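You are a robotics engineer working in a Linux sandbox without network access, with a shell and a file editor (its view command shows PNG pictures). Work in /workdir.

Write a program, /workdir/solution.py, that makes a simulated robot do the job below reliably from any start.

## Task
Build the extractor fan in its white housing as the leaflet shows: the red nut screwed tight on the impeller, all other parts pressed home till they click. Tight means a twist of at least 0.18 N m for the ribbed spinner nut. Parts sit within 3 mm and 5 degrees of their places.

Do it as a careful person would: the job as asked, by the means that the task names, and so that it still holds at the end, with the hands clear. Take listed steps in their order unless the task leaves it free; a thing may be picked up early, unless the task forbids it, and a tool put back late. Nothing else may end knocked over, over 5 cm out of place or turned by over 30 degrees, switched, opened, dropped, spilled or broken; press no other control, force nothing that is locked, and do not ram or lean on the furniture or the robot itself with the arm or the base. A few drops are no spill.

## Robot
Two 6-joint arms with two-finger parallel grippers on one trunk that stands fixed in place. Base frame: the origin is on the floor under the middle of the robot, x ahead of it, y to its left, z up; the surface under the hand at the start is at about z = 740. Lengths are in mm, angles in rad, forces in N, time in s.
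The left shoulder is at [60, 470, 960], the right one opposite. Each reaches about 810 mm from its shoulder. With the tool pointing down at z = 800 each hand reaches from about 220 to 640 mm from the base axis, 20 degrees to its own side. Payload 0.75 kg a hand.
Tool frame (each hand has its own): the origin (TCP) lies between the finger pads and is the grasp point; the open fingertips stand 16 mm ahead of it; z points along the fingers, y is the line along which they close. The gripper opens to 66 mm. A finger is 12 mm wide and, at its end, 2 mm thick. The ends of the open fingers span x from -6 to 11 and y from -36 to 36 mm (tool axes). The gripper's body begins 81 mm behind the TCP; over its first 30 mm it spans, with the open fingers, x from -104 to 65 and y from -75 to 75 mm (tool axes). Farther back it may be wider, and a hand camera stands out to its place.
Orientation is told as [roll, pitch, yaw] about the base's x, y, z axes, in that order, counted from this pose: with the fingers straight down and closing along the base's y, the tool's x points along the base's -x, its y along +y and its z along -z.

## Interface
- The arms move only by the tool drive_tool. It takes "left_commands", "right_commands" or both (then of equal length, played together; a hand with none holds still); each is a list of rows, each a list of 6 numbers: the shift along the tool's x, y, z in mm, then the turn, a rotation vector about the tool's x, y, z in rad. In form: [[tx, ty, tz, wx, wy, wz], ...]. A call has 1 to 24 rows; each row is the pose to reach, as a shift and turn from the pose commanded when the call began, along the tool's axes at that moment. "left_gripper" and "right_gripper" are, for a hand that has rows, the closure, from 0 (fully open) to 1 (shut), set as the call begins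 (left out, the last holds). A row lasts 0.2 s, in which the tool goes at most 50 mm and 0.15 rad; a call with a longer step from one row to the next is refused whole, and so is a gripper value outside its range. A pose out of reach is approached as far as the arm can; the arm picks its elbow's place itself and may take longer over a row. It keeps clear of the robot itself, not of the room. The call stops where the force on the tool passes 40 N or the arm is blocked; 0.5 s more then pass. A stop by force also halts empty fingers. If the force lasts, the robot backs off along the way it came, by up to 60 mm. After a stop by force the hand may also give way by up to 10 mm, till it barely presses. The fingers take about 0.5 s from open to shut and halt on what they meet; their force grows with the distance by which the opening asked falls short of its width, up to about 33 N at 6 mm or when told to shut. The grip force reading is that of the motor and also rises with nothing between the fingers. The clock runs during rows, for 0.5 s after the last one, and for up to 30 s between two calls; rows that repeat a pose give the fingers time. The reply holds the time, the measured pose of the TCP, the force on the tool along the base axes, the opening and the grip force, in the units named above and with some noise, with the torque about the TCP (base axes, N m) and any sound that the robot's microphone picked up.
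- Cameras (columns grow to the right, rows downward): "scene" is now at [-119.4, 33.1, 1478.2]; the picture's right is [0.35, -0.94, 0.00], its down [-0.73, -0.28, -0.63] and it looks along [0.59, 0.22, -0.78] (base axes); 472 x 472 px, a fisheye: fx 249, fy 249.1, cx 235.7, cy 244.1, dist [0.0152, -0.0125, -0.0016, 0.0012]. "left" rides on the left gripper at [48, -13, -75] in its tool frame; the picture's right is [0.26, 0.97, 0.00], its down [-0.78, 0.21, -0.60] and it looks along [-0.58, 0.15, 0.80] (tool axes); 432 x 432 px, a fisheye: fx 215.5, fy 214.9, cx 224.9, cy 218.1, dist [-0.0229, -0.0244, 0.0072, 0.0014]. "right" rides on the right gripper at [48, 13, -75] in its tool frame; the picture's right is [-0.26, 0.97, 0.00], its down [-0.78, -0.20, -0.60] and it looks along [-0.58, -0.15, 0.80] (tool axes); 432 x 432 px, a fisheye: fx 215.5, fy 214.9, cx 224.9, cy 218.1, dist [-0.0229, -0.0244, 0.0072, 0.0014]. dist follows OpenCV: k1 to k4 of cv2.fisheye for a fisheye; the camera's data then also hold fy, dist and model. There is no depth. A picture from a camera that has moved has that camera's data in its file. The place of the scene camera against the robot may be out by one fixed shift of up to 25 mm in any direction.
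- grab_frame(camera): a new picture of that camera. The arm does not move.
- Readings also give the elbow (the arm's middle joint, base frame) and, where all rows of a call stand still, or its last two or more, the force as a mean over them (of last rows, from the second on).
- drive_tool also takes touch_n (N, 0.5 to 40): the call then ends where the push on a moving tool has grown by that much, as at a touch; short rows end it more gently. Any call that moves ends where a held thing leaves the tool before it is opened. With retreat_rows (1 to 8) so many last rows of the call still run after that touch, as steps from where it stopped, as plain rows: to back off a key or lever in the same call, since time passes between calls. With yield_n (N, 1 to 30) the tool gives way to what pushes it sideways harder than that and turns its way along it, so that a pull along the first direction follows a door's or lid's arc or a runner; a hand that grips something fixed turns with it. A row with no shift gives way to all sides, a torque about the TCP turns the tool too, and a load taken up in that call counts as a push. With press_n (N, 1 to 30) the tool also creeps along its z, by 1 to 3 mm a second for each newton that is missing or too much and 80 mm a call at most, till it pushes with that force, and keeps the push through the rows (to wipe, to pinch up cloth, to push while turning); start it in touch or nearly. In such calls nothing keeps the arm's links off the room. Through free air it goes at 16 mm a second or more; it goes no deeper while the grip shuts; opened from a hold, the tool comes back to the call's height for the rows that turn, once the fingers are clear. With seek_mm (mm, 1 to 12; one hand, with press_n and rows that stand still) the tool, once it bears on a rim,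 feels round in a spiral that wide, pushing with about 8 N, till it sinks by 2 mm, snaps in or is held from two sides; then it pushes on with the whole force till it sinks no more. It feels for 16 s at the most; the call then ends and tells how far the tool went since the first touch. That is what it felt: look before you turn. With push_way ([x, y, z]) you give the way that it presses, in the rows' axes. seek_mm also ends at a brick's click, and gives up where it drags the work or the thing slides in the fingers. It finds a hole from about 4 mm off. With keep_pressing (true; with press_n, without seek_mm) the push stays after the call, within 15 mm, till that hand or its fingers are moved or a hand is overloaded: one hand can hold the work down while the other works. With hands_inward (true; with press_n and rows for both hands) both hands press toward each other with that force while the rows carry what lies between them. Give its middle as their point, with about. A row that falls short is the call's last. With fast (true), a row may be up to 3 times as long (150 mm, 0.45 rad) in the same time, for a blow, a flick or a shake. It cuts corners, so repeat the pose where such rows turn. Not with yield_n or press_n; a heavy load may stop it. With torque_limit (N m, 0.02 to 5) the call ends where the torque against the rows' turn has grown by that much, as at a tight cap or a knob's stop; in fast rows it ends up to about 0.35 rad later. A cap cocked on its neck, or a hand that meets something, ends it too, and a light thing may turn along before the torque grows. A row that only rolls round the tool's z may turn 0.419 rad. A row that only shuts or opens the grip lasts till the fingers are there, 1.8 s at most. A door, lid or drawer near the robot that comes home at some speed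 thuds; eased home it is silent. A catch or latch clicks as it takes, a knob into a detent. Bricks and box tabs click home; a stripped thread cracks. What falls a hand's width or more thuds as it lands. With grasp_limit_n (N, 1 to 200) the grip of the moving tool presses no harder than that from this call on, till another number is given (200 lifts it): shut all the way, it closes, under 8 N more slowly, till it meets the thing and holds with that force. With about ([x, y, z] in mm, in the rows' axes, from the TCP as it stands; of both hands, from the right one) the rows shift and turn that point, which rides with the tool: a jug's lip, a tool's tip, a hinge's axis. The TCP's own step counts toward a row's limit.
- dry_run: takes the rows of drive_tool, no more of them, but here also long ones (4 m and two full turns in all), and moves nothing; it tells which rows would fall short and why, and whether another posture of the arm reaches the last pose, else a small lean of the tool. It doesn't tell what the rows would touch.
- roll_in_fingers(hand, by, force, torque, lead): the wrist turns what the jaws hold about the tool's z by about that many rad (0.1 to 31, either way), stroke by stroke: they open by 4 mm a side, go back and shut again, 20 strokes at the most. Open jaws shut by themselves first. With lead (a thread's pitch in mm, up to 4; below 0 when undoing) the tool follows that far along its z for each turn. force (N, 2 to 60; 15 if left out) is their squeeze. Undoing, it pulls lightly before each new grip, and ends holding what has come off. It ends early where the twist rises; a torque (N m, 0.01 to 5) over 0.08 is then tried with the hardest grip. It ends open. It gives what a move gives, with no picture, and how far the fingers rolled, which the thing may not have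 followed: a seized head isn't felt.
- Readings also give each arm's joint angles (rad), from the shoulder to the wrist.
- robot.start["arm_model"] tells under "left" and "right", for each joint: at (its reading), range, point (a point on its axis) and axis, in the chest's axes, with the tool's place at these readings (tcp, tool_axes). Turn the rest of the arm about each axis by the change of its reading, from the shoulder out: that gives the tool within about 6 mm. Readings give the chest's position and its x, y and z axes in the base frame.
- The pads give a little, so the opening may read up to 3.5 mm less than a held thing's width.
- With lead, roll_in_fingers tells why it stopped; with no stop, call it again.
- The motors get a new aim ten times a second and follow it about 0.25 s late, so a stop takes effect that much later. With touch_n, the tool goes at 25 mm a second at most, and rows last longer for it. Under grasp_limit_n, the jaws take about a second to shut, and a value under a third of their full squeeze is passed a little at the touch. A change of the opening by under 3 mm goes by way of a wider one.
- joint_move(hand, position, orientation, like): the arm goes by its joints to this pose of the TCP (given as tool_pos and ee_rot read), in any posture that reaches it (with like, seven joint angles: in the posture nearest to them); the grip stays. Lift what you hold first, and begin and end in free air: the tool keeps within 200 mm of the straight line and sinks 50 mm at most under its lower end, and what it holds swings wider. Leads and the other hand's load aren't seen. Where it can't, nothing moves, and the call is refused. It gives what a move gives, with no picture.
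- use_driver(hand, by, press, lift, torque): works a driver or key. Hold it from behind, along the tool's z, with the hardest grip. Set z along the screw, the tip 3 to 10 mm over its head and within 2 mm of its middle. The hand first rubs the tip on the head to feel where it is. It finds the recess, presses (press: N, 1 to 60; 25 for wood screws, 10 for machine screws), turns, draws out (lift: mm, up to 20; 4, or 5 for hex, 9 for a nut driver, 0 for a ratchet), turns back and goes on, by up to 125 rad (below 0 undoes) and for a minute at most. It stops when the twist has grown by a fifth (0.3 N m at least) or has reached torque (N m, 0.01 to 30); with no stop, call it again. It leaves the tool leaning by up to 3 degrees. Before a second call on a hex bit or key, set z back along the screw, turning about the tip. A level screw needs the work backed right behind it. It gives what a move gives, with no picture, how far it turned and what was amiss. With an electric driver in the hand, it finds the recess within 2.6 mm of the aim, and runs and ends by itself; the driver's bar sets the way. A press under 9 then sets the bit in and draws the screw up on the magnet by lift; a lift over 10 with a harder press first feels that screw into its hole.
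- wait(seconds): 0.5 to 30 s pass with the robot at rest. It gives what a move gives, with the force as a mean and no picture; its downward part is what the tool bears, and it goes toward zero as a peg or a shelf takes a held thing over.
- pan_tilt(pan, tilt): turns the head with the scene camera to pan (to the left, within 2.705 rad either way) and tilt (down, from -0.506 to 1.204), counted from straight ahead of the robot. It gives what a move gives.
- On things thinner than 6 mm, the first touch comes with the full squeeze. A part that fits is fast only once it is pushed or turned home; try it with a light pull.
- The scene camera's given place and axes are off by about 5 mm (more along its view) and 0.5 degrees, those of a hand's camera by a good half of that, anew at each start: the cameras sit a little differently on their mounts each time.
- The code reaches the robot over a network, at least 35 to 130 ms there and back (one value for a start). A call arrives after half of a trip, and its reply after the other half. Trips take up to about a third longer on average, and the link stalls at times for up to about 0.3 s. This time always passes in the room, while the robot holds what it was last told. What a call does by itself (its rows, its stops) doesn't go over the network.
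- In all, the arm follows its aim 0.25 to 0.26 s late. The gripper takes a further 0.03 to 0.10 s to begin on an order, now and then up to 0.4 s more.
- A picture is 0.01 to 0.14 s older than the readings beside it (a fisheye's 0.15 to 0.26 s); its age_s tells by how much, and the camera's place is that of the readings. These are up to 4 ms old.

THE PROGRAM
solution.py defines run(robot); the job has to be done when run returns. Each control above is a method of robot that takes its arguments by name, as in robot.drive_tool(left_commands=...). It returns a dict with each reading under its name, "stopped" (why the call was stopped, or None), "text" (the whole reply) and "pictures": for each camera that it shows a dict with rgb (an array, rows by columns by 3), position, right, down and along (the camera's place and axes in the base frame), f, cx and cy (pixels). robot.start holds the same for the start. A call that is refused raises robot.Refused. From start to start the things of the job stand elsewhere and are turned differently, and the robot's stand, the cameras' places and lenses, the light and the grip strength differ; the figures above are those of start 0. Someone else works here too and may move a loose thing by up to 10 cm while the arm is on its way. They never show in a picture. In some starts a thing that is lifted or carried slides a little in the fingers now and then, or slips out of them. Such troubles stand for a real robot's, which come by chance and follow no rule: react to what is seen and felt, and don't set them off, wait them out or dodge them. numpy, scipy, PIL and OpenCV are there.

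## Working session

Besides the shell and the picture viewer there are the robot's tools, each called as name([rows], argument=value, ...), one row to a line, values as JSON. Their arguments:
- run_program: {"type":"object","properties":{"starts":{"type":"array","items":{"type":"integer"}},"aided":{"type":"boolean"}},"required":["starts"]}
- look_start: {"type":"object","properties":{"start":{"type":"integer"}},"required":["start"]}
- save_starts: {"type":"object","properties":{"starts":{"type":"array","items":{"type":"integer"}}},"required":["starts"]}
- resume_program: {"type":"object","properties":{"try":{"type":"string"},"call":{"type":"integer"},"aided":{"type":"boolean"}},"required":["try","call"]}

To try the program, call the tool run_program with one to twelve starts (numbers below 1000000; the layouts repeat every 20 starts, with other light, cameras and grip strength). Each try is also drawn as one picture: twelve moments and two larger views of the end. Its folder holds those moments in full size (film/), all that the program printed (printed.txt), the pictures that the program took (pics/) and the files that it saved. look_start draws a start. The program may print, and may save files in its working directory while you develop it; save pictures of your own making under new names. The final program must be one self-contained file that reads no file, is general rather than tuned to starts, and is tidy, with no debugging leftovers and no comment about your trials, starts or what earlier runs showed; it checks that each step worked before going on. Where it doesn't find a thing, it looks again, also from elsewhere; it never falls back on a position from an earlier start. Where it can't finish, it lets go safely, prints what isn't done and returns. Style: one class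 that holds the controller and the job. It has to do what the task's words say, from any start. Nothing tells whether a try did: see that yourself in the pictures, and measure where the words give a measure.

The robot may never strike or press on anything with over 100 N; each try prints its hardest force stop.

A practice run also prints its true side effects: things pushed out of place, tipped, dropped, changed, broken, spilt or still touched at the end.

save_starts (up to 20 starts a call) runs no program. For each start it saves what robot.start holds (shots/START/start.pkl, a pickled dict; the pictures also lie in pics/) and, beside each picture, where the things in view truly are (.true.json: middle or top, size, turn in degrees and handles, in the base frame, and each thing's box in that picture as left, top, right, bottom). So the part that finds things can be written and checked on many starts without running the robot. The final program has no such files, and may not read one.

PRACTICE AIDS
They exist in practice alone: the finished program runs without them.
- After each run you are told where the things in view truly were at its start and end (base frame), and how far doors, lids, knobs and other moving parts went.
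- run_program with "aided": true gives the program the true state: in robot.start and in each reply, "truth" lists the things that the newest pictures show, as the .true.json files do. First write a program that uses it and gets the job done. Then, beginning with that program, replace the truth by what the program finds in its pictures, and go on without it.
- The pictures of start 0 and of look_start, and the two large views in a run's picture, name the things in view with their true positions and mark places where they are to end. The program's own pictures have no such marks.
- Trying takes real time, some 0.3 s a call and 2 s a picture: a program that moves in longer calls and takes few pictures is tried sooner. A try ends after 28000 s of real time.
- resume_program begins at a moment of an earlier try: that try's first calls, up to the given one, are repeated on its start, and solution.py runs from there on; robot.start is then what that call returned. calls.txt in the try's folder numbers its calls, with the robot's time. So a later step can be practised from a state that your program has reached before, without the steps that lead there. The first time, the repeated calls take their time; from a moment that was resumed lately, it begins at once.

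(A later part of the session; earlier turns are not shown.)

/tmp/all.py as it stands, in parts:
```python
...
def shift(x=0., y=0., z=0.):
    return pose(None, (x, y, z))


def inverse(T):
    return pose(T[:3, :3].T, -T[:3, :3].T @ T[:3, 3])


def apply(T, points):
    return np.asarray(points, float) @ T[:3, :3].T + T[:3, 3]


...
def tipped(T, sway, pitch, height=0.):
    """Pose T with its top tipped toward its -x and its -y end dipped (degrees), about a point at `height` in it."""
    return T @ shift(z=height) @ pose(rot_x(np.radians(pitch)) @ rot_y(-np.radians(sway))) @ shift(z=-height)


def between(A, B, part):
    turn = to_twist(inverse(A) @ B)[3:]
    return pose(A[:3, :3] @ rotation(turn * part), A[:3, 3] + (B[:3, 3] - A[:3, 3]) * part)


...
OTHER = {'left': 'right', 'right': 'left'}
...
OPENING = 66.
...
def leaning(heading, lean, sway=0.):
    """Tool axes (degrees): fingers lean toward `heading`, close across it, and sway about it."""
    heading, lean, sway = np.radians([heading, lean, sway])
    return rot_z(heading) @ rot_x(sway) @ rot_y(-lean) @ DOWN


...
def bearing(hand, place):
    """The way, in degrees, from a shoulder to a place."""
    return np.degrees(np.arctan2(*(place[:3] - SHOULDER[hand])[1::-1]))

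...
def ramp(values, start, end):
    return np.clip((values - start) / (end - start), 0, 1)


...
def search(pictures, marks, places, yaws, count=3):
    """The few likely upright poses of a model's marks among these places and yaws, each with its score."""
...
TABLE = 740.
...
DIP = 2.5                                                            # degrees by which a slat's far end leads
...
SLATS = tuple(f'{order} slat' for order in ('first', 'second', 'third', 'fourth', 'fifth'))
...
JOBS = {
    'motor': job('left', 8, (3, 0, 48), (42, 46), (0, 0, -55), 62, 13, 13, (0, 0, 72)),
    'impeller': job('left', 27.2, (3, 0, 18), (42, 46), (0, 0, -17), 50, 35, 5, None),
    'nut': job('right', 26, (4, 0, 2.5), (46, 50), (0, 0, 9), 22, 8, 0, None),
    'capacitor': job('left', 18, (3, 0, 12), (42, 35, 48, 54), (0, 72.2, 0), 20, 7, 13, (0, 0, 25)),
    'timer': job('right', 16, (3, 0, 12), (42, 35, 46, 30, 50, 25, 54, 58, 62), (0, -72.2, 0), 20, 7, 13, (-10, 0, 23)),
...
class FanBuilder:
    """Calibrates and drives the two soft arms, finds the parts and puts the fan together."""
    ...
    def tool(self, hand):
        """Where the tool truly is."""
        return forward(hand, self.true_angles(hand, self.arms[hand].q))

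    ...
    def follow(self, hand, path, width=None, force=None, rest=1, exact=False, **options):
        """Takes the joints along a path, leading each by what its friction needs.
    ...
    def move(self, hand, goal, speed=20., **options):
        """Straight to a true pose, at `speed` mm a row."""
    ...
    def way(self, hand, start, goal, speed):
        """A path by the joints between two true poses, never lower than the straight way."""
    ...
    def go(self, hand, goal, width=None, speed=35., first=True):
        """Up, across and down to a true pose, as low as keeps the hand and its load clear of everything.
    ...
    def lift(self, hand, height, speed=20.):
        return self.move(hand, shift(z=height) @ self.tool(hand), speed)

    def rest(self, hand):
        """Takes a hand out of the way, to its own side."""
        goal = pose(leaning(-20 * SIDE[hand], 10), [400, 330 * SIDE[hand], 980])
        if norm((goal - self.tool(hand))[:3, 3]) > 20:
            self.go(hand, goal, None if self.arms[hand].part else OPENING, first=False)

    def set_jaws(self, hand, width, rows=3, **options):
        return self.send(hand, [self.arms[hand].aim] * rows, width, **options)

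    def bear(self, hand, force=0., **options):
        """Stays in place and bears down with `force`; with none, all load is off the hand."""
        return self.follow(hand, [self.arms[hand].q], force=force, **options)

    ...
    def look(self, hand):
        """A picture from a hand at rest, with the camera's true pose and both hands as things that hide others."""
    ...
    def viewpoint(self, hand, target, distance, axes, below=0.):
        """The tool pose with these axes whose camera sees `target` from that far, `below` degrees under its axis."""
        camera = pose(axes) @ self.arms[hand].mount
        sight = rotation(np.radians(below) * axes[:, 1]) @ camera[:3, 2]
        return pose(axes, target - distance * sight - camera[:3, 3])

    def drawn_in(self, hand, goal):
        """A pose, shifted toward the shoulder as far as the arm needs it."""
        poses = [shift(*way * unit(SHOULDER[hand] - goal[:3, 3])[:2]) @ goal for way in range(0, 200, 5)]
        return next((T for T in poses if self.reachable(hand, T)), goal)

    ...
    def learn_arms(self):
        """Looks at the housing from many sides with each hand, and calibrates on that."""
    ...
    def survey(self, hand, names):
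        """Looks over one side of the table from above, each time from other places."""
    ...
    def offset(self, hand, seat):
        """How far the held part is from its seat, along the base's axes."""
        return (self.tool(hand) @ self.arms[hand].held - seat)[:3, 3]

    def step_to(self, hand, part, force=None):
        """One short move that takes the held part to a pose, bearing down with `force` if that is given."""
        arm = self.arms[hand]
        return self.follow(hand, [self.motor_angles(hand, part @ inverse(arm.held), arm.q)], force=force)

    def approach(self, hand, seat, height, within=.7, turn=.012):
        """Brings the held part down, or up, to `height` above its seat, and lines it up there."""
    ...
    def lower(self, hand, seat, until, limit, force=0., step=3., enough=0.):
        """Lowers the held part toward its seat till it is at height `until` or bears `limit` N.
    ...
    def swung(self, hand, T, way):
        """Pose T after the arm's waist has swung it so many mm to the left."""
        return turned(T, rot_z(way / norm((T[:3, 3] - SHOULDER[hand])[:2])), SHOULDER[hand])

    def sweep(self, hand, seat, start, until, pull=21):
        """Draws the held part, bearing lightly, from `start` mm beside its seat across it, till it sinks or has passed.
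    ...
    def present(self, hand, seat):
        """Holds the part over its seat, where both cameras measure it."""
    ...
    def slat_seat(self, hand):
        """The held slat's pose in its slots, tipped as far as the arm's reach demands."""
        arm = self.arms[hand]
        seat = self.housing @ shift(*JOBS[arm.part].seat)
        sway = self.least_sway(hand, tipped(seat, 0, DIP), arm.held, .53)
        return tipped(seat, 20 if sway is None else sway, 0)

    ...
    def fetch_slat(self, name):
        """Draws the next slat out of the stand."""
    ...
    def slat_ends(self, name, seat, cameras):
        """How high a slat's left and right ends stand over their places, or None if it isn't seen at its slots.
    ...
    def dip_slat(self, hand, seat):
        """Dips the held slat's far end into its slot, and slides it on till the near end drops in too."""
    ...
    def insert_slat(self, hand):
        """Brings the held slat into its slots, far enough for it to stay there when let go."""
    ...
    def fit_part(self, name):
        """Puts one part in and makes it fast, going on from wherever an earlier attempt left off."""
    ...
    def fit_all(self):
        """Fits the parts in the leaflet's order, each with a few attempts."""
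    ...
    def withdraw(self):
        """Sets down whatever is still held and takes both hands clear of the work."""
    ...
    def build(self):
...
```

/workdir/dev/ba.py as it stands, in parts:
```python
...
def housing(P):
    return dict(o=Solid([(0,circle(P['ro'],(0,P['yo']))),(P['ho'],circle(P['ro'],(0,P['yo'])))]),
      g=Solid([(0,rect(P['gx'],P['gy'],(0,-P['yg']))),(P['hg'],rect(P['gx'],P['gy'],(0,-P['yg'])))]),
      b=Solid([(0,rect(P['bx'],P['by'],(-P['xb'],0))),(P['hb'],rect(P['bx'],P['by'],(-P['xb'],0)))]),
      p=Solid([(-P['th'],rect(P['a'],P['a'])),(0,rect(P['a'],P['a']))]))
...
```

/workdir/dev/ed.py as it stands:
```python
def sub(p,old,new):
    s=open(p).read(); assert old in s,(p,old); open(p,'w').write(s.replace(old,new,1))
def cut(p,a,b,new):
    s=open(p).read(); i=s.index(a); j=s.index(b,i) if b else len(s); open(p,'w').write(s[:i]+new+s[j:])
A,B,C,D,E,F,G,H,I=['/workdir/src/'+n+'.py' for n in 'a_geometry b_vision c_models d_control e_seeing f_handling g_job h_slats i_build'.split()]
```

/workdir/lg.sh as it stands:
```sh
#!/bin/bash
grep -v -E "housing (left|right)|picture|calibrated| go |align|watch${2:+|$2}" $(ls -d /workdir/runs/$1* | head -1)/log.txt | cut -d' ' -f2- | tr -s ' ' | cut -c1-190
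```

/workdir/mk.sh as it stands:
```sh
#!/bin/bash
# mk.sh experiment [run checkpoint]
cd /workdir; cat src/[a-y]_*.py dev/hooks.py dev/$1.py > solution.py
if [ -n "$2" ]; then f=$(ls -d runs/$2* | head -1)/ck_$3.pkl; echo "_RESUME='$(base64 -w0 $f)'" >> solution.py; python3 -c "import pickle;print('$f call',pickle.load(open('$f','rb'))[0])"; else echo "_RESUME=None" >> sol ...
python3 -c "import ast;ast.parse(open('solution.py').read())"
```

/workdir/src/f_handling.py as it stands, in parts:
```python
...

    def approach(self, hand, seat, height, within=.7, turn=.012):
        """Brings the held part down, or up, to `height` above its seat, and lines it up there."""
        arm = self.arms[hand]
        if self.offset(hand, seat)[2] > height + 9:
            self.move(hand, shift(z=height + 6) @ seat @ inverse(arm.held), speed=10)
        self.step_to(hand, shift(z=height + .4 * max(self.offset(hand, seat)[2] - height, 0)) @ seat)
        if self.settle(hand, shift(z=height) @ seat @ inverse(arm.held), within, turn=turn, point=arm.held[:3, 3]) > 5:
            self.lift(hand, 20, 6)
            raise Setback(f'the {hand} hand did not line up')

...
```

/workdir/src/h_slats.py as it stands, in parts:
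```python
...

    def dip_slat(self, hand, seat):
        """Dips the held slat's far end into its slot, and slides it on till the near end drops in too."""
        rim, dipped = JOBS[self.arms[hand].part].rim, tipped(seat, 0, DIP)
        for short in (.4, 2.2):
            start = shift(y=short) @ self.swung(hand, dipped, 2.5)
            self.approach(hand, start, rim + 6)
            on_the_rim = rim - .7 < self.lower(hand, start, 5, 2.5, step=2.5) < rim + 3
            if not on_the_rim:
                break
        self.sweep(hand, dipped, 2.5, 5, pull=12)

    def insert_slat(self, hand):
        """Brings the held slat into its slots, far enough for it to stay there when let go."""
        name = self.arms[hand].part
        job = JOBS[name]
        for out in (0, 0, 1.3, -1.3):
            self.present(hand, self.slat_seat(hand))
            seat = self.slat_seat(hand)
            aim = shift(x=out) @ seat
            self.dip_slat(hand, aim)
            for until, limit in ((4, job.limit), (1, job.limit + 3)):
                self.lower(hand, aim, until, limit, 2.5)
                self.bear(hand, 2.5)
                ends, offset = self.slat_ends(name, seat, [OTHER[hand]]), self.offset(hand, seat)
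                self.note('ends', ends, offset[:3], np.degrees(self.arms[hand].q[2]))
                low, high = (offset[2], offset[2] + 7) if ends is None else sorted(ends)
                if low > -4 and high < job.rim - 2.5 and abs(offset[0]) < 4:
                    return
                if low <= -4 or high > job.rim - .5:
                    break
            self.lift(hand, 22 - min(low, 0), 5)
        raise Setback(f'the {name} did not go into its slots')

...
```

```bash
cd /workdir/dev && cat > t80.py <<'E'
import re,glob,sys,os,collections,numpy as np
S=collections.defaultdict(list)
for r in sorted(f for p in sys.argv[1:] for f in glob.glob('/workdir/runs/%s*/log.txt'%p)):
    name=os.path.basename(os.path.dirname(r)); cur=None
    for l in open(r):
        m=re.search(r'c(\d+) measure (\w+) slat .*T\[(.*?)\] \[(.*)\]',l)
        if m and len(m[4].split(','))>20:
            cur=dict(run=name[:3]+name[9:],c=m[1],T=np.array(m[3].split(),float),s=[],e=[],low=[]); S[m[2]].append(cur); continue
        if cur is None: continue
        m=re.search(r' sweep \S+ \[(.*?)\]',l)
        if m: cur['s'].append(np.array(m[1].split(),float))
        m=re.search(r' ends (None|\[.*?\]) \[(.*?)\]',l)
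        if m: cur['e'].append((m[1],np.array(m[2].split(),float)))
np.set_printoptions(precision=1,suppress=True)
for k,v in S.items():
    for c in v:
        if c['s'] and c['e']: print(k[:3],c['run'],'sway %4.1f'%c['T'][4],'first',c['s'][0],'last',c['s'][-1],'end',c['e'][0][1])
E
python3 t80.py 070 069 | tr -s ' '
```

```text
fir 06931 sway -6.5 first [0.8 2.1 9.6] last [1. 0.8 4.8] end [1.2 0.6 0.6]
fir 06970 sway -9.2 first [ 1. 1.4 10.1] last [0.9 0.4 3.8] end [1.2 0.7 3.2]
fir 06984 sway -8.6 first [ 1.6 1.4 10.1] last [ 0.2 -0.8 7.3] end [ 0.8 -0.4 3.4]
fir 06985 sway -4.0 first [ 0.3 -0.1 3.8] last [ 0.3 -0.1 3.8] end [ 0.4 -0.1 3.8]
fir 06986 sway -12.0 first [ 1.2 1.4 19.7] last [ 0.7 -1.4 9.4] end [ 1.3 -0.3 7.9]
fir 06987 sway -6.2 first [ 1.5 1.7 10.2] last [-0.1 -0.2 6.2] end [ 0.3 -0. 3.4]
fir 06988 sway -10.6 first [1.4 0.4 5.4] last [1.5 0.3 4.8] end [ 1.9 -0.1 4.1]
fir 07031 sway -6.4 first [2.6 3.4 9.9] last [ 1. -0.1 5. ] end [1.5 0.1 3.8]
fir 07081 sway -3.5 first [0.7 0.9 9.2] last [ 0.2 -0.7 4. ] end [ 0.1 -0.5 3.1]
fir 07086 sway -11.8 first [1.9 0.7 2.4] last [1.9 0.7 2.4] end [2. 0.7 1.7]
fir 07087 sway -6.2 first [ 2. 1.5 10.7] last [ 0.2 -1.1 6.6] end [ 1. -0.5 2.3]
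fir 07090 sway -10.2 first [ 1.7 3.1 10.4] last [1.4 0.1 1.9] end [1.6 0.3 1.4]
fir 07091 sway -6.2 first [1.1 0.5 2.7] last [1.1 0.5 2.7] end [1.1 0.8 1.8]
fir 07092 sway -7.6 first [1.2 1.7 9.6] last [ 1.1 -0. 4.7] end [ 1.5 -0. 2.4]
sec 06931 sway 0.4 first [2.2 1.3 9.8] last [ 0.6 -0.3 6.6] end [ 1.1 -0.1 1.8]
sec 06970 sway -0.1 first [ 0.7 1.7 10. ] last [-0.3 -0.2 4.7] end [ 0.3 -0.8 0.5]
sec 06984 sway -0.2 first [0.7 1.6 9.7] last [-0.9 -1. 3.3] end [-0.7 -0.6 2.3]
sec 06985 sway -0.5 first [ 2. 1.1 10.1] last [-0.4 -0.8 4.7] end [ 0.5 -0.8 1.2]
sec 06986 sway -2.0 first [1.6 0.7 9.7] last [-0.3 0.2 3. ] end [-0.2 0.2 3.1]
sec 06987 sway -0.4 first [ 2.4 1.1 10. ] last [-0.4 -0.3 3.1] end [-0.1 -0.3 2.9]
sec 06988 sway 0.1 first [0.5 0.3 2.7] last [0.5 0.3 2.7] end [0.3 0.4 2.3]
sec 07031 sway -0.3 first [1.8 1.6 9.9] last [ 0.6 -0.6 2.9] end [ 1.3 -0.6 4.8]
sec 07081 sway -0.2 first [-1.2 0.3 2.5] last [-1.2 0.3 2.5] end [-1. -0.2 2.6]
sec 07086 sway -1.9 first [ 1.5 2. 10. ] last [-0.5 -0.3 3.5] end [-0.4 -0.1 2.8]
sec 07087 sway 0.2 first [ 1.7 1.4 10.1] last [ 0.9 -0.4 3.6] end [ 1. -0.3 3.4]
sec 07090 sway -0.3 first [1.8 1.8 9.5] last [ 0. -0.9 4.9] end [ 0.4 -0.8 0.7]
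sec 07091 sway -0.0 first [ 2. 1.3 10. ] last [-0.3 -1. 7.4] end [ 0.4 -0.7 0.6]
sec 07092 sway -0.0 first [ 2.5 1.8 10.4] last [ 0.9 -1.4 5.4] end [ 0.6 -1.4 1.4]
thi 06931 sway 0.1 first [ 1.6 0.7 10. ] last [ 0. -0.8 5.5] end [ 0.7 -1. 6.2]
thi 06970 sway 0.0 first [ 0.9 1.2 10. ] last [-0.1 -0.9 2.8] end [-0.1 -0.8 2.2]
thi 06984 sway -0.0 first [1.3 1.2 8.7] last [-0.3 -0.5 4.1] end [ 0.2 -0.8 0.6]
thi 06985 sway -0.1 first [ 1.3 0.8 10.5] last [-0.2 -0.9 4.1] end [ 0.7 -0.8 1.8]
thi 06986 sway 0.5 first [0. 0.5 1.6] last [0. 0.5 1.6] end [-0.3 0.5 1.3]
thi 06987 sway -0.1 first [ 1.8 1.4 10.2] last [ 0.1 -0.6 4.6] end [ 0.5 -0.3 2.5]
thi 06988 sway 0.2 first [ 0.9 1.6 10.6] last [-0.1 -0.3 3.4] end [ 0.1 -0.2 3. ]
thi 07031 sway 0.5 first [0.3 0.5 4.8] last [0.3 0.5 4.8] end [ 0.3 -0.2 1.7]
thi 07081 sway -0.5 first [ 1.4 1. 11. ] last [-1.7 -0.8 4. ] end [-1.6 -0.7 3.6]
thi 07086 sway 0.4 first [ 1.5 1.6 10.1] last [-0.2 -0.7 3.2] end [-0.1 -0.7 2.9]
thi 07087 sway -0.0 first [ 1.7 1.7 10. ] last [ 0.3 -0.7 4.2] end [ 0.8 -0.9 1.2]
thi 07090 sway 0.1 first [ 1.8 1.4 10.5] last [ 0.1 -1. 3.5] end [ 0.3 -0.9 3.4]
thi 07091 sway -0.3 first [ 1.5 1.4 10.3] last [ 0. -0.5 1.2] end [ 0.1 -0.1 -0.3]
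thi 07092 sway -0.1 first [1.4 0.8 8. ] last [-0.5 -1.4 4.5] end [ 0.8 -1.1 0.3]
fou 06931 sway 0.1 first [ 0.3 -0.5 7.1] last [ 0.2 -0.3 3.4] end [0.5 0.1 2.6]
fou 06970 sway -0.1 first [1.5 0.8 7.7] last [-0.2 -0.9 5.3] end [ 0.7 -1.2 1.2]
fou 06984 sway -0.2 first [1. 0.2 8.3] last [-0.1 -1.4 6.3] end [ 0.3 -1.2 3.1]
fou 06985 sway 0.3 first [2. 0.4 7.3] last [ 0.1 -0.3 4.7] end [ 0.3 -0.3 2.3]
fou 06986 sway -0.1 first [1.3 0.7 9.1] last [-0.1 -0. 4.7] end [-0. -0.2 2.5]
fou 06987 sway -0.0 first [ 2. 1.3 10. ] last [ 0.4 -0.7 4.8] end [0.6 0.2 2.3]
fou 06988 sway 0.4 first [0.2 0.4 4.2] last [0.2 0.4 4.2] end [-0.4 0.2 1.8]
fou 07031 sway 0.2 first [0.1 0.8 4.6] last [0.1 0.8 4.6] end [ 0.4 -0.4 0.8]
fou 07081 sway -0.5 first [2. 1.1 6.3] last [ 0.4 -1. 5.8] end [ 0.6 -1.1 3.4]
fou 07086 sway 0.3 first [ 1.9 1.4 10.1] last [-0.2 -0.9 8.2] end [ 0. -1. 3.1]
fou 07087 sway 0.0 first [1.7 1.4 7.8] last [ 0.2 -1.1 6.4] end [ 0.5 -0.2 2.7]
fou 07091 sway -0.3 first [1.8 1. 7.7] last [ 0.1 -1. 4.4] end [ 0.7 -0.9 1.2]
fou 07092 sway 0.4 first [0.4 0.9 3.3] last [0.4 0.9 3.3] end [-0.7 1.1 2.1]
fif 06931 sway 0.3 first [ 2.2 0.5 19.6] last [-2.6 -1.8 14. ] end [-1.4 -2.7 13.8]
fif 06970 sway -0.2 first [ 1.3 1.5 13. ] last [-0.4 1.6 3.6] end [-0.5 2.3 2.4]
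fif 06984 sway 0.2 first [0.8 1.1 3.7] last [0.8 1.1 3.7] end [0.4 1.2 3.8]
fif 06985 sway 0.4 first [ 0.9 1.2 13. ] last [-0.9 1.5 3.3] end [-0.7 1.8 3.4]
fif 06986 sway -0.0 first [ 1.6 1.6 13.7] last [-2.3 -2.6 11.5] end [-0.8 -2.1 5.8]
fif 06987 sway -0.3 first [ 2.2 1.1 14. ] last [-1.2 0.1 9.5] end [-1.8 -3.7 7.4]
fif 06987 sway -0.4 first [ 2.1 0.9 13.8] last [-0.3 2.2 2.5] end [-0.3 2.3 2.5]
fif 06988 sway -0.2 first [ 1.2 1.1 12.1] last [-0.9 0.8 3.2] end [-0.8 1. 5.6]
fif 07031 sway 0.2 first [0.3 2.6 4.5] last [0.3 2.6 4.5] end [0.1 1.7 3.5]
fif 07081 sway -0.1 first [-0.6 1.6 3.7] last [-0.6 1.6 3.7] end [-0.6 1.5 4. ]
fif 07086 sway 0.6 first [ 1.6 1.8 11.8] last [-0.9 0.9 5. ] end [-0.4 -0.4 4.2]
fif 07086 sway 0.8 first [-0.5 2.5 3.7] last [-0.5 2.5 3.7] end [-0.8 2.9 1.9]
fif 07087 sway -0.5 first [1.5 1.3 7.8] last [ 1.4 -0.7 7.7] end [-1.5 -4.2 7.5]
fif 07087 sway -0.2 first [ 1.4 1.1 11.6] last [ 0.3 -1.7 7.5] end [-0.3 -1.5 7.9]
fif 07087 sway 0.1 first [ 2.4 3.5 14.7] last [-4.2 -5.2 14.8] end [-3.6 -5.8 11.9]
fif 07087 sway 0.1 first [0.4 2.3 3.8] last [0.4 2.3 3.8] end [-0.8 2.3 3.8]
fif 07091 sway 0.2 first [ 2.5 3.8 14.1] last [-0.5 -1.6 11.8] end [-0.6 -1.6 7.7]
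fif 07091 sway -0.0 first [ 2.4 4. 13.8] last [-1. -1.4 12.9] end [ 0.1 -0.4 7.7]
fif 07091 sway -0.0 first [ 2.4 3.4 14.1] last [ 2.1 0.9 13.9] end [ 1.7 -0. 14.1]
fif 07091 sway 0.0 first [1.6 1.1 6.8] last [ 0. -1.3 7.1] end [-0.8 -0.6 6.7]
fif 07091 sway -0.0 first [ 2.4 3.6 13.6] last [-0.5 -1.6 13.1] end [-0.2 -0.8 7.3]
fif 07091 sway 0.4 first [ 2.2 3.2 14.2] last [-2.1 -3. 13.4] end [0.1 0.9 7.9]
fif 07091 sway 0.1 first [ 1.5 1.6 16.6] last [-2.4 -2.2 13.6] end [ 0.6 -0.9 8.2]
fif 07091 sway -0.0 first [0.9 2. 4.4] last [0.9 2. 4.4] end [0.3 1.4 2.9]
fif 07092 sway 0.2 first [-0.5 1.5 4.7] last [-0.5 1.5 4.7] end [-0.5 1.3 0.9]
```

```bash
cd /workdir/dev && cat > x.py <<'E'
from ed import *
cut(H,"    def dip_slat(","    def insert_slat(",'''    def dip_slat(self, hand, seat):
        """Dips the held slat's far end into its slot, and slides it on till the near end drops in too.

        A slat whose far end misses the slot turns in the fingers till it lies flat on the rim.
        """
        arm = self.arms[hand]
        rim, dipped = JOBS[arm.part].rim, tipped(seat, 0, DIP)
        for aside in (.5, -1, 2):
            start = shift(aside, 3.3) @ dipped
            self.approach(hand, start, rim + 6, point=(0, -60, 0))
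            height = self.lower(hand, start, 5, 2.5, step=2.5)
            self.note('dipped', self.offset(hand, seat))
            if not rim - .7 < height < rim + 3:
                break
            arm.held = tipped(arm.held, 0, -DIP * ramp(height, rim + 3, rim + 1))
        if height > 5:
            self.step_to(hand, shift(z=height - 2) @ self.swung(hand, dipped, 2.5), 2.5)
        self.sweep(hand, dipped, 2.5, 5, pull=12)

''')
sub(F,'''    def approach(self, hand, seat, height, within=.7, turn=.012):
        """Brings the held part down, or up, to `height` above its seat, and lines it up there."""''','''    def approach(self, hand, seat, height, within=.7, point=(0, 0, 0)):
        """Brings the held part down, or up, to `height` above its seat, and lines a `point` of it up there."""''')
sub(F,"within, turn=turn, point=arm.held[:3, 3]) > 5","within, point=apply(arm.held, point)) > 5")
E
python3 x.py; grep -n "approach(" ../src/*.py
cat > e23.py <<'E'
_ins=FanBuilder.insert_slat
def _rehearse(b,hand):
    name=b.arms[hand].part
    for k in range(3*(name==SLATS[-1] and not b.setbacks)):
        b.present(hand,b.slat_seat(hand)); seat=b.slat_seat(hand); b.dip_slat(hand,seat); b.bear(hand,2.5)
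        b.note('ends',b.slat_ends(name,seat,[OTHER[hand]]),b.offset(hand,seat),0)
        b.lift(hand,24-b.offset(hand,seat)[2],5)
    _ins(b,hand)
FanBuilder.insert_slat=_rehearse
def experiment(b):
    for n in list(JOBS)[:6]: b.done.append(n)
    b.build() if not _RESUME else b.fit_all()
E
cd .. && ./mk.sh e23 070_start91 fourth
```

```text
../src/f_handling.py:202:        self.approach(hand, place, 5, within=2.)
../src/f_handling.py:220:    def approach(self, hand, seat, height, within=.7, point=(0, 0, 0)):
../src/f_handling.py:291:            self.approach(hand, self.swung(hand, aim, aside), job.rim + 3)
../src/f_handling.py:317:        self.approach(hand, seat, 11 if drag else 5, within=1.)
../src/f_handling.py:331:        self.approach(hand, seat, 5, within=1.)
../src/g_job.py:91:        self.approach(hand, seat, 13, .5)
../src/h_slats.py:90:            self.approach(hand, start, rim + 6, point=(0, -60, 0))
runs/070_start91/ck_fourth.pkl call 440
```

resume_program(try="070_start91", call=440, aided=true)

```text
start 91: the program ran to its end; ended at 790 s after 188 calls; force stops 0; side effects: none; picture: runs/071_start91/film.png
truly, at the start (base frame, mm): fan impeller middle [616.0, 177.0, 753.0], turned -109.0 degrees; fan motor middle [416.0, 152.0, 776.0], turned -114.0 degrees; ribbed spinner nut middle [414.0, -354.0, 748.0], turned -85.0 degrees; capacitor middle [550.0, -361.0, 752.0], turned -108.0 degrees; timer module middle [746.0, -309.0, 752.0], turned -121.0 degrees; switch module middle [678.0, -299.0, 752.0], turned -101.0 degrees; fan cover middle [513.0, -229.0, 761.0], turned -90.0 degrees; grille slat middle [397.0, 332.0, 760.0], turned -93.0 degrees; grille slat middle [425.0, 330.0, 760.0], turned -93.0 degrees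; grille slat middle [453.0, 329.0, 760.0], turned -93.0 degrees; grille slat middle [481.0, 327.0, 760.0], turned -93.0 degrees; grille slat middle [509.0, 326.0, 760.0], turned -93.0 degrees; slat stand middle [453.0, 329.0, 748.0], turned -93.0 degrees
truly, at the end (base frame, mm): fan impeller middle [616.0, 177.0, 753.0], turned -109.0 degrees; fan motor middle [416.0, 152.0, 776.0], turned -114.0 degrees; ribbed spinner nut middle [414.0, -354.0, 748.0], turned -85.0 degrees; fan cover middle [580.0, 0.0, 827.0], turned -90.0 degrees; grille slat middle [618.0, 0.0, 846.0], turned -90.0 degrees; grille slat middle [599.0, 0.0, 846.0], turned -90.0 degrees; grille slat middle [580.0, 0.0, 846.0], turned -90.0 degrees; grille slat middle [561.0, 0.0, 846.0], turned -90.0 degrees; grille slat middle [542.0, 0.0, 846.0], turned -90.0 degrees; slat stand middle [450.0, 329.0, 748.0], turned -94.0 degrees; leaflet middle [910.0, 16.0, 873.0], turned -91.0 degrees
```

```bash
cd /workdir && ./lg.sh 071 "lower|settled|near" | cut -c1-110
```

```text
c452 gripped fifth slat 4.00 [ 18.48 -0. 20.8 -91.63 -91.63 50.79] True
 truth slat 543 -2 870 y-90 t0; slat stand 450 329 748 y-94 t0
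c466 measure fifth slat 0.72 204 [-0.18 -0.76 -0.1 -0.14 -0.07 -0.23] T[-37.5 -0.9 54.7 -0.2 -0. -0.2] [141, 1
c476 dipped [0.43 2.83 8.1 ]
c477 sweep 0.00 [1.57 1.9 8.06]
c478 sweep -3.00 [1.34 1.47 8.07]
c479 sweep -6.00 [0.59 0.44 6.82]
c480 sweep -9.00 [0.51 0.87 3.16]
 truth slat 543 -1 847 y-90 t1
c483 measure fifth slat 0.70 89 [-0.36 0.85 -1.39 8.03 -0. 0.02] T[-37.9 1.6 30.8 0.1 -0. 0. ] [20, 12, 20, 55
c483 ends [1.85 1.71] [0.39 0.97 3.25] 0
 truth slat 542 -1 870 y-89 t1
 truth slat 543 -1 870 y-89 t1
c494 measure fifth slat 0.66 186 [-0.25 1.33 1.51 -1.3 -0.02 0.21] T[-38.3 2.1 55.5 -0.9 0.4 0.6] [122, 118, 1
c503 dipped [-0.12 2.56 4.85]
c503 sweep 0.00 [-0.12 2.56 4.85]
 truth slat 542 0 848 y-90 t2
c506 measure fifth slat 0.65 84 [-0.53 0.13 -1.52 8.01 0. 0.01] T[-38.7 2.5 32.2 0. 0. 0. ] [17, 20, 9, 53, 54
c506 ends [3.22 3.12] [-0.14 2.69 4.85] 0
 truth slat 541 -2 867 y-90 t0
c517 measure fifth slat 0.74 209 [ 0.4 -1.59 -0.32 -0.74 -0.08 -0.3 ] T[-39. -1.2 52.2 -0.7 0. -0.5] [154, 153
c525 dipped [0.2 2.3 8.14]
c526 sweep 0.00 [1.27 1.36 7.7 ]
c527 sweep -3.00 [1.03 0.25 7.43]
c528 sweep -6.00 [0.29 1.12 3.66]
 truth slat 542 0 847 y-90 t1
c531 measure fifth slat 0.69 94 [-0.4 -1.9 -2.1 8.13 -0.01 0.03] T[-38.1 -0.9 30.9 0.2 -0. 0. ] [21, 17, 29, 1
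c531 ends [2.07 1.71] [0.34 1.32 3.56] 0
 truth slat 542 -1 869 y-90 t2
c543 measure fifth slat 0.75 199 [-0.4 -0.06 0.58 -1.85 -0.05 -0.09] T[-38.2 -0.2 54.9 -1.9 -0.4 -0.3] [144, 1
c553 dipped [0.32 1.83 7.97]
c554 sweep 0.00 [0.17 1.56 8.04]
c555 sweep -3.00 [-0.22 1.17 6.29]
c556 sweep -6.00 [-0.24 1.27 3.4 ]
 c557 !! heard: snap
 truth slat 542 0 846 y-90 t0
c559 measure fifth slat 0.70 92 [ 0.03 -0.36 -0.63 8.28 -0.02 0. ] T[-38.4 1.5 30.9 0.3 -0. 0. ] [16, 17, 46, 
c559 ends [2.26 1.59] [-0.5 1.94 2.3 ] 50.58
 c561 !! heard: pop
c566 measure fifth slat 0.70 260 [-0.57 0.95 0.75 -0.32 -0.01 0.02] T[-38.6 0.9 31.8 -0.3 -0. 0. ] [182, 183, 
c566 ends [2.42 3.09]
c567 checkpoint fifthin
 c577 !! heard: pop
 c586 !! heard: snap
 c601 !! heard: pop
 c611 !! heard: snap
 c621 !! heard: snap
c627 RESULT fifth slat 6
c628 checkpoint fifth
```

```bash
cd /workdir && awk '/c559 ends/{f=1} f' runs/071_start91/log.txt | grep -v -E "align|picture" | cut -d' ' -f2- | tr -s ' ' | cut -c1-110 | head -90
```

```text
c559 ends [2.26 1.59] [-0.5 1.94 2.3 ] 50.58
 c561 !! heard: pop
c566 measure fifth slat 0.70 260 [-0.57 0.95 0.75 -0.32 -0.01 0.02] T[-38.6 0.9 31.8 -0.3 -0. 0. ] [182, 183, 
c566 ends [2.42 3.09]
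c567 checkpoint fifthin
c567 go left 25.16 0.00 T[400. 330. 980. 29.5 167.5 -2.6]
c568 go right 23.43 0.00 T[540.7 0.2 897.9 -47.9 117.5 25. ]
c572 settled right 1 [-0.67 0.45 0.12 0.12 -0.06 -0.11]
c573 lower 0.00 [ 0.35 -0.54 1.59] 0.00
c574 lower 0 [ 0.78 -0.07 0.93] 0.00
c575 lower 2.50 [ 1.02 -0.13 0.53] 0.00
c576 lower 5.00 [ 1.4 -0.82 0.58] 0.00
 c577 !! heard: pop
c577 lower 7.50 [ 1.35 -1.19 0.35] 0.00
c578 lower 10.00 [ 0.77 -1.62 0.14] 0.00
c580 go right 17.26 0.00 T[578.3 -73.4 893. -20.8 136.7 8. ]
c584 settled right 1 [ 0.08 -0.73 0.55 -0.05 0.03 -0.21]
c585 lower 0.00 [-0.72 1.21 0.86] 0.00
 c586 !! heard: snap
c586 lower 0 [-0.08 1.5 0.85] 0.00
c587 lower 2.50 [-0.06 1.47 0.87] 0.00
c588 lower 5.00 [0.01 1.56 0.86] 0.00
c589 lower 7.50 [0.01 1.44 0.76] 0.00
c591 go right 16.50 0.00 T[540.7 0.2 897.9 -47.9 117.5 25. ]
c595 settled right 1 [-0.53 0.22 -0.32 -0.01 0.2 0.09]
c596 lower 0.00 [ 0.01 -0.26 2.31] 0.00
c597 lower 0 [ 0.26 -0.14 1.71] 0.00
c598 lower 2.50 [ 1.22 -0.5 0.4 ] 0.00
c599 lower 2.50 [ 1.48 -0.69 0.22] 0.00
c600 lower 5.00 [ 1.44 -0.75 0.16] 0.00
 c601 !! heard: pop
c601 lower 7.50 [ 1.04 -1.15 -0.07] 0.00
c602 lower 10.00 [ 1.03 -1.62 -0.15] 0.00
c604 go right 17.26 0.00 T[578.3 -73.4 893. -20.8 136.7 8. ]
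c608 settled right 1 [ 0.12 0.04 0.05 0.12 -0.12 -0.22]
c609 lower 0.00 [-0.17 0.44 2.67] 0.00
c610 lower 0.00 [-0.25 0.51 0.97] 0.00
 c611 !! heard: snap
c611 lower 0.00 [0.78 1.37 0.98] 0.00
c612 lower 2.50 [0.79 1.22 0.98] 0.00
c613 lower 5.00 [0.67 1.06 1. ] 0.00
c614 lower 7.50 [0.29 0.67 1.06] 0.00
c616 go right 18.44 0.00 T[559.6 0.3 897.9 -46.8 117.9 24.3]
c620 settled right 1 [ 0.61 -0.1 1.15 0.17 0.03 -0.42]
 c621 !! heard: snap
c621 lower 0.00 [ 0.21 -0.58 0.75] 0.00
c622 lower 0 [ 0.85 -0.09 0.8 ] 0.00
c623 lower 2.50 [ 1.59 -1.05 0.31] 0.00
c624 lower 5.00 [ 1.51 -1.1 0.27] 0.00
c625 lower 7.50 [ 1.56 -1.44 0.23] 0.00
c627 RESULT fifth slat 6
c628 checkpoint fifth
```

```bash
cd /workdir/dev && cat > e24.py <<'E'
def _drop(b,name,rng):
    hand='left'; arm=b.arms[hand]
    b.fetch_slat(name)
    hover=shift(z=26)@b.slat_seat(hand)@inverse(arm.held); start=b.tool(hand); top=hover[2,3]+25
    a,c=shift(z=top-start[2,3])@start,shift(z=25)@hover
    u=rng.uniform(0,1.15)
    if u<.2: b.move(hand,between(start,a,u/.2))
    else:
        b.rest('right'); b.move(hand,a); w=b.way(hand,a,c,25.); b.follow(hand,w[:max(int(len(w)*min((u-.2)/.7,1)),1)])
        if u>.9: b.move(hand,between(c,hover,(u-.9)/.25))
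    at=b.tool(hand)@arm.held; arm.part=None
    b.set_jaws(hand,8,2); b.set_jaws(hand,0,2)
    b.note('DROP',name,u,at,arm.width)
    b.lift(hand,40)
    for turn,lean in ((-25,5),(25,5)):
        place=np.r_[at[:2,3],TABLE]
        b.go(hand,b.drawn_in(hand,b.viewpoint(hand,place,330,leaning(bearing(hand,place)+turn,lean),16)),OPENING); b.look(hand)
        _PICS[-1].truth=b.robot.last_truth; _PICS[-1].stock=b.stock; _PICS[-1].at=at
def experiment(b):
    b.learn_arms(); b.survey('right',('cover','nut','capacitor','timer','switch')); b.rest('right'); b.survey('left',('stand','impeller','motor'))
    rng=np.random.default_rng(int(abs(b.housing[0,3])*1000)%9973)
    b.fit_part('cover')
    k=rng.integers(0,3)
    for name in SLATS[:k]: b.fit_part(name)
    for name in SLATS[k:]: _drop(b,name,rng)
    b.withdraw()
E
cd .. && ./mk.sh e24
```

```text
(no output)
```

run_program(starts=[93,94,95,96,97,98,99,80], aided=true)

```text
start 93: the program ran to its end; ended at 368 s after 251 calls; force stops 0; side effects: none; picture: runs/072_start93/film.png
truly, at the start (base frame, mm): fan impeller middle [589.0, 184.0, 753.0], turned -110.0 degrees; fan motor middle [414.0, 83.0, 776.0], turned -106.0 degrees; ribbed spinner nut middle [404.0, -359.0, 748.0], turned -65.0 degrees; capacitor middle [604.0, -390.0, 752.0], turned -101.0 degrees; timer module middle [757.0, -377.0, 752.0], turned -82.0 degrees; switch module middle [725.0, -301.0, 752.0], turned -93.0 degrees; fan cover middle [540.0, -247.0, 761.0], turned -87.0 degrees; grille slat middle [451.0, 323.0, 760.0], turned -65.0 degrees; grille slat middle [477.0, 334.0, 760.0], turned -65.0 degrees; grille slat middle [502.0, 346.0, 760.0], turned -65.0 degrees; grille slat middle [528.0,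 358.0, 760.0], turned -65.0 degrees; grille slat middle [553.0, 369.0, 760.0], turned -65.0 degrees; slat stand middle [502.0, 346.0, 748.0], turned -65.0 degrees
truly, at the end (base frame, mm): fan impeller middle [589.0, 185.0, 753.0], turned -111.0 degrees; fan motor middle [414.0, 83.0, 776.0], turned -106.0 degrees; ribbed spinner nut middle [404.0, -359.0, 748.0], turned -65.0 degrees; capacitor middle [604.0, -390.0, 752.0], turned -101.0 degrees; timer module middle [757.0, -377.0, 752.0], turned -82.0 degrees; switch module middle [725.0, -301.0, 752.0], turned -93.0 degrees; fan cover middle [580.0, 0.0, 827.0], turned -90.0 degrees; grille slat middle [451.0, 323.0, 760.0], turned -65.0 degrees; grille slat middle [599.0, 0.0, 847.0], turned -90.0 degrees; grille slat middle [500.0, 346.0, 760.0], turned -65.0 degrees; grille slat middle [645.0, 192.0, 742.0], turned 81.0 degrees; grille slat middle [553.0, 368.0, 760.0], turned -66.0 degrees; slat stand middle [501.0, 346.0, 748.0], turned -65.0 degrees

start 94: the program ran to its end; ended at 156 s after 98 calls; force stops 0; side effects: none; picture: runs/072_start94/film.png
truly, at the start (base frame, mm): fan impeller middle [662.0, 171.0, 753.0], turned -69.0 degrees; fan motor middle [475.0, 190.0, 776.0], turned -115.0 degrees; ribbed spinner nut middle [461.0, -402.0, 748.0], turned -112.0 degrees; timer module middle [744.0, -390.0, 752.0], turned -56.0 degrees; fan cover middle [513.0, -213.0, 761.0], turned -109.0 degrees; grille slat middle [547.0, 389.0, 760.0], turned -87.0 degrees; grille slat middle [575.0, 390.0, 760.0], turned -87.0 degrees; grille slat middle [603.0, 392.0, 760.0], turned -87.0 degrees; grille slat middle [631.0, 393.0, 760.0], turned -87.0 degrees;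 grille slat middle [659.0, 394.0, 760.0], turned -87.0 degrees
truly, at the end (base frame, mm): fan impeller middle [662.0, 171.0, 753.0], turned -69.0 degrees; fan motor middle [475.0, 190.0, 776.0], turned -115.0 degrees; ribbed spinner nut middle [461.0, -402.0, 748.0], turned -112.0 degrees; capacitor middle [539.0, -419.0, 752.0], turned -112.0 degrees; timer module middle [744.0, -390.0, 752.0], turned -56.0 degrees; switch module middle [655.0, -404.0, 752.0], turned -104.0 degrees; fan cover middle [513.0, -214.0, 761.0], turned -109.0 degrees; grille slat middle [547.0, 389.0, 760.0], turned -87.0 degrees; grille slat middle [575.0, 390.0, 760.0], turned -87.0 degrees; grille slat middle [603.0, 392.0, 760.0], turned -87.0 degrees; grille slat middle [631.0, 393.0, 760.0], turned -87.0 degrees; grille slat middle [659.0, 394.0, 760.0], turned -87.0 degrees; slat stand middle [603.0, 392.0, 748.0], turned -87.0 degrees
nd
    raise Setback(f'the {name} slipped out of the fingers')
<run_path>.Setback: the cover slipped out of the fingers

start 95: the program ran to its end; ended at 422 s after 300 calls; force stops 0; side effects: none; picture: runs/072_start95/film.png
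truly, at the start (base frame, mm): fan impeller middle [610.0, 172.0, 753.0], turned -98.0 degrees; fan motor middle [371.0, 69.0, 776.0], turned -76.0 degrees; capacitor middle [433.0, -293.0, 752.0], turned -129.0 degrees; timer module middle [552.0, -428.0, 752.0], turned -80.0 degrees; switch module middle [646.0, -434.0, 752.0], turned -83.0 degrees; fan cover middle [560.0, -236.0, 761.0], turned -93.0 degrees; grille slat middle [438.0, 313.0, 760.0], turned -70.0 degrees; grille slat middle [464.0, 322.0, 760.0], turned -70.0 degrees; grille slat middle [491.0, 332.0, 760.0], turned -70.0 degrees; grille slat middle [517.0, 341.0, 760.0], turned -70.0 degrees; grille slat middle [543.0, 351.0, 760.0], turned -70.0 degrees; slat stand middle [491.0, 332.0, 748.0], turned -70.0 degrees
truly, at the end (base frame, mm): fan impeller middle [610.0, 172.0, 753.0], turned -98.0 degrees; fan motor middle [371.0, 69.0, 776.0], turned -76.0 degrees; ribbed spinner nut middle [606.0, -375.0, 748.0], turned -118.0 degrees; capacitor middle [433.0, -293.0, 752.0], turned -129.0 degrees; timer module middle [552.0, -428.0, 752.0], turned -80.0 degrees; fan cover middle [580.0, 0.0, 827.0], turned -90.0 degrees; grille slat middle [618.0, 0.0, 846.0], turned -90.0 degrees; grille slat middle [570.0, 157.0, 755.0], turned -124.0 degrees; grille slat middle [490.0, 332.0, 760.0], turned -71.0 degrees; grille slat middle [557.0, -1.0, 851.0], turned -88.0 degrees; grille slat middle [543.0, 350.0, 760.0], turned -71.0 degrees; slat stand middle [490.0, 332.0, 748.0], turned -71.0 degrees

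start 96: the program ran to its end; ended at 371 s after 250 calls; force stops 0; side effects: none; picture: runs/072_start96/film.png
truly, at the start (base frame, mm): fan impeller middle [549.0, 174.0, 753.0], turned -85.0 degrees; fan motor middle [407.0, 135.0, 776.0], turned -89.0 degrees; ribbed spinner nut middle [418.0, -344.0, 748.0], turned -65.0 degrees; capacitor middle [538.0, -405.0, 752.0], turned -96.0 degrees; timer module middle [590.0, -439.0, 752.0], turned -75.0 degrees; switch module middle [714.0, -298.0, 752.0], turned -85.0 degrees; fan cover middle [569.0, -244.0, 761.0], turned -79.0 degrees; grille slat middle [442.0, 305.0, 760.0], turned -69.0 degrees; grille slat middle [468.0, 315.0, 760.0], turned -69.0 degrees; grille slat middle [494.0, 326.0, 760.0], turned -69.0 degrees; grille slat middle [520.0, 336.0, 760.0], turned -69.0 degrees; grille slat middle [546.0, 346.0, 760.0], turned -69.0 degrees; slat stand middle [494.0, 326.0, 748.0], turned -69.0 degrees
truly, at the end (base frame, mm): fan impeller middle [549.0, 174.0, 753.0], turned -85.0 degrees; fan motor middle [407.0, 135.0, 776.0], turned -89.0 degrees; ribbed spinner nut middle [418.0, -344.0, 748.0], turned -65.0 degrees; capacitor middle [538.0, -405.0, 752.0], turned -96.0 degrees; timer module middle [590.0, -439.0, 752.0], turned -75.0 degrees; switch module middle [714.0, -298.0, 752.0], turned -85.0 degrees; fan cover middle [580.0, 0.0, 827.0], turned -90.0 degrees; grille slat middle [617.0, -1.0, 852.0], turned -91.0 degrees; grille slat middle [564.0, 237.0, 759.0], turned -80.0 degrees; grille slat middle [601.0, 81.0, 851.0], turned -124.0 degrees; grille slat middle [524.0, 338.0, 760.0], turned -71.0 degrees; grille slat middle [555.0, 29.0, 803.0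], turned -96.0 degrees; slat stand middle [498.0, 327.0, 748.0], turned -70.0 degrees

start 97: the program ran to its end; ended at 470 s after 330 calls; force stops 0; side effects: none; picture: runs/072_start97/film.png
truly, at the start (base frame, mm): fan impeller middle [642.0, 200.0, 753.0], turned -86.0 degrees; fan motor middle [475.0, 155.0, 776.0], turned -70.0 degrees; ribbed spinner nut middle [381.0, -398.0, 748.0], turned -59.0 degrees; timer module middle [644.0, -399.0, 752.0], turned -119.0 degrees; switch module middle [768.0, -288.0, 752.0], turned -94.0 degrees; fan cover middle [522.0, -216.0, 761.0], turned -82.0 degrees; grille slat middle [446.0, 374.0, 760.0], turned -78.0 degrees; grille slat middle [473.0, 380.0, 760.0], turned -78.0 degrees; grille slat middle [500.0, 386.0, 760.0], turned -78.0 degrees; grille slat middle [528.0, 392.0, 760.0], turned -78.0 degrees; grille slat middle [555.0, 397.0, 760.0], turned -78.0 degrees; slat stand middle [500.0, 386.0, 748.0], turned -78.0 degrees
truly, at the end (base frame, mm): fan impeller middle [645.0, 200.0, 753.0], turned -85.0 degrees; fan motor middle [475.0, 155.0, 776.0], turned -70.0 degrees; ribbed spinner nut middle [381.0, -398.0, 748.0], turned -59.0 degrees; capacitor middle [509.0, -425.0, 752.0], turned -68.0 degrees; timer module middle [644.0, -399.0, 752.0], turned -119.0 degrees; switch module middle [768.0, -288.0, 752.0], turned -94.0 degrees; fan cover middle [580.0, 0.0, 827.0], turned -90.0 degrees; grille slat middle [618.0, 0.0, 846.0], turned -90.0 degrees; grille slat middle [599.0, 0.0, 846.0], turned -90.0 degrees; grille slat middle [579.0, 154.0, 744.0], turned -71.0 degrees; grille slat middle [509.0, 168.0, 742.0], turned -60.0 degrees; grille slat middle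 [575.0, 213.0, 745.0], turned -67.0 degrees; slat stand middle [500.0, 386.0, 748.0], turned -78.0 degrees

start 98: the program ran to its end; ended at 479 s after 358 calls; force stops 0; side effects: none; picture: runs/072_start98/film.png
truly, at the start (base frame, mm): fan impeller middle [595.0, 174.0, 753.0], turned -84.0 degrees; fan motor middle [404.0, 64.0, 776.0], turned -59.0 degrees; ribbed spinner nut middle [533.0, -398.0, 748.0], turned -124.0 degrees; capacitor middle [594.0, -372.0, 752.0], turned -76.0 degrees; timer module middle [681.0, -268.0, 752.0], turned -94.0 degrees; switch module middle [767.0, -304.0, 752.0], turned -67.0 degrees; fan cover middle [456.0, -220.0, 761.0], turned -77.0 degrees; grille slat middle [417.0, 378.0, 760.0], turned -109.0 degrees; grille slat middle [444.0, 369.0, 760.0], turned -109.0 degrees; grille slat middle [470.0, 360.0, 760.0], turned -109.0 degrees; grille slat middle [497.0, 351.0, 760.0], turned -109.0 degrees; grille slat middle [523.0, 341.0, 760.0], turned -109.0 degrees
truly, at the end (base frame, mm): fan impeller middle [595.0, 174.0, 753.0], turned -84.0 degrees; fan motor middle [404.0, 64.0, 776.0], turned -59.0 degrees; ribbed spinner nut middle [533.0, -398.0, 748.0], turned -124.0 degrees; capacitor middle [594.0, -372.0, 752.0], turned -76.0 degrees; timer module middle [681.0, -268.0, 752.0], turned -94.0 degrees; switch module middle [767.0, -304.0, 752.0], turned -67.0 degrees; fan cover middle [580.0, 0.0, 827.0], turned -90.0 degrees; grille slat middle [618.0, 0.0, 846.0], turned -90.0 degrees; grille slat middle [599.0, 0.0, 846.0], turned -90.0 degrees; grille slat middle [466.0, 364.0, 764.0], turned -113.0 degrees; grille slat middle [494.0, 351.0, 760.0], turned -109.0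 degrees; grille slat middle [551.0, 249.0, 750.0], turned -104.0 degrees; slat stand middle [468.0, 361.0, 748.0], turned -110.0 degrees

start 99: the program ran to its end; ended at 164 s after 99 calls; force stops 0; side effects: none; picture: runs/072_start99/film.png
truly, at the start (base frame, mm): fan impeller middle [595.0, 170.0, 753.0], turned -96.0 degrees; fan motor middle [481.0, 210.0, 776.0], turned -63.0 degrees; ribbed spinner nut middle [467.0, -380.0, 748.0], turned -117.0 degrees; capacitor middle [586.0, -398.0, 752.0], turned -53.0 degrees; timer module middle [640.0, -327.0, 752.0], turned -93.0 degrees; switch module middle [759.0, -362.0, 752.0], turned -100.0 degrees; fan cover middle [451.0, -218.0, 761.0], turned -54.0 degrees; grille slat middle [512.0, 376.0, 760.0], turned -114.0 degrees; grille slat middle [538.0, 364.0, 760.0], turned -114.0 degrees; grille slat middle [564.0, 353.0, 760.0], turned -114.0 degrees; grille slat middle [589.0, 342.0, 760.0], turned -114.0 degrees; grille slat middle [615.0, 330.0, 760.0], turned -114.0 degrees
truly, at the end (base frame, mm): fan impeller middle [595.0, 170.0, 753.0], turned -96.0 degrees; fan motor middle [481.0, 210.0, 776.0], turned -63.0 degrees; ribbed spinner nut middle [467.0, -380.0, 748.0], turned -117.0 degrees; capacitor middle [586.0, -398.0, 752.0], turned -53.0 degrees; timer module middle [640.0, -327.0, 752.0], turned -93.0 degrees; switch module middle [759.0, -362.0, 752.0], turned -100.0 degrees; fan cover middle [455.0, -220.0, 761.0], turned -56.0 degrees; grille slat middle [512.0, 376.0, 760.0], turned -114.0 degrees; grille slat middle [538.0, 364.0, 760.0], turned -114.0 degrees; grille slat middle [564.0, 353.0, 760.0], turned -114.0 degrees; grille slat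 middle [589.0, 342.0, 760.0], turned -114.0 degrees; grille slat middle [615.0, 330.0, 760.0], turned -114.0 degrees; slat stand middle [564.0, 353.0, 748.0], turned -114.0 degrees; leaflet middle [818.0, 30.0, 873.0], turned -89.0 degrees
nd
    raise Setback(f'the {name} slipped out of the fingers')
<run_path>.Setback: the cover slipped out of the fingers

start 80: the program ran to its end; ended at 407 s after 292 calls; force stops 0; side effects: none; picture: runs/072_start80/film.png
truly, at the start (base frame, mm): fan impeller middle [629.0, 204.0, 753.0], turned -88.0 degrees; fan motor middle [433.0, 157.0, 776.0], turned -91.0 degrees; capacitor middle [575.0, -363.0, 752.0], turned -86.0 degrees; timer module middle [680.0, -317.0, 752.0], turned -70.0 degrees; switch module middle [716.0, -268.0, 752.0], turned -90.0 degrees; fan cover middle [512.0, -214.0, 761.0], turned -116.0 degrees; grille slat middle [503.0, 326.0, 760.0], turned -85.0 degrees; grille slat middle [531.0, 329.0, 760.0], turned -85.0 degrees; grille slat middle [558.0, 331.0, 760.0], turned -85.0 degrees; grille slat middle [586.0, 333.0, 760.0], turned -85.0 degrees; grille slat middle [614.0, 335.0, 760.0], turned -85.0 degrees; slat stand middle [558.0, 331.0, 748.0], turned -85.0 degrees
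truly, at the end (base frame, mm): fan impeller middle [629.0, 204.0, 753.0], turned -88.0 degrees; fan motor middle [433.0, 157.0, 776.0], turned -91.0 degrees; ribbed spinner nut middle [580.0, -434.0, 748.0], turned -77.0 degrees; capacitor middle [575.0, -363.0, 752.0], turned -86.0 degrees; timer module middle [680.0, -317.0, 752.0], turned -70.0 degrees; switch module middle [716.0, -268.0, 752.0], turned -90.0 degrees; fan cover middle [580.0, 0.0, 827.0], turned -90.0 degrees; grille slat middle [618.0, 0.0, 846.0], turned -90.0 degrees; grille slat middle [526.0, 329.0, 760.0], turned -87.0 degrees; grille slat middle [597.0, 24.0, 808.0], turned -122.0 degrees; grille slat middle [577.0, 313.0, 759.0], turned -92.0 degrees; grille slat middle [595.0, 245.0, 766.0], turned 90.0 degrees; slat stand middle [553.0, 331.0, 748.0], turned -87.0 degrees
```

```bash
cd /workdir && python3 dev/t80.py 072 | tr -s ' '; ./mk.sh e14
```

```text
fir 07280 sway -4.5 first [0.9 1.6 9.5] last [1.3 0.1 4.4] end [ 1.3 -0.5 0.8]
fir 07295 sway -12.3 first [ 1. 2.3 10.1] last [1.5 0.5 4.4] end [ 1.6 -0. 3.8]
fir 07297 sway -3.5 first [3.1 1.6 9.8] last [ 0.5 -0.6 3.9] end [ 0.4 -0.4 5.1]
fir 07298 sway -9.8 first [ 2.5 1.9 10.2] last [1.5 0.2 4.6] end [ 2. -0.4 4.2]
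sec 07297 sway -0.5 first [1.5 2.1 9.5] last [-0.3 -0.9 7.2] end [ 0.6 -0.2 1. ]
sec 07298 sway -0.5 first [ 1.3 2.9 10.2] last [ 0.2 -0.8 4.4] end [ 0.7 -1.5 1.8]
```

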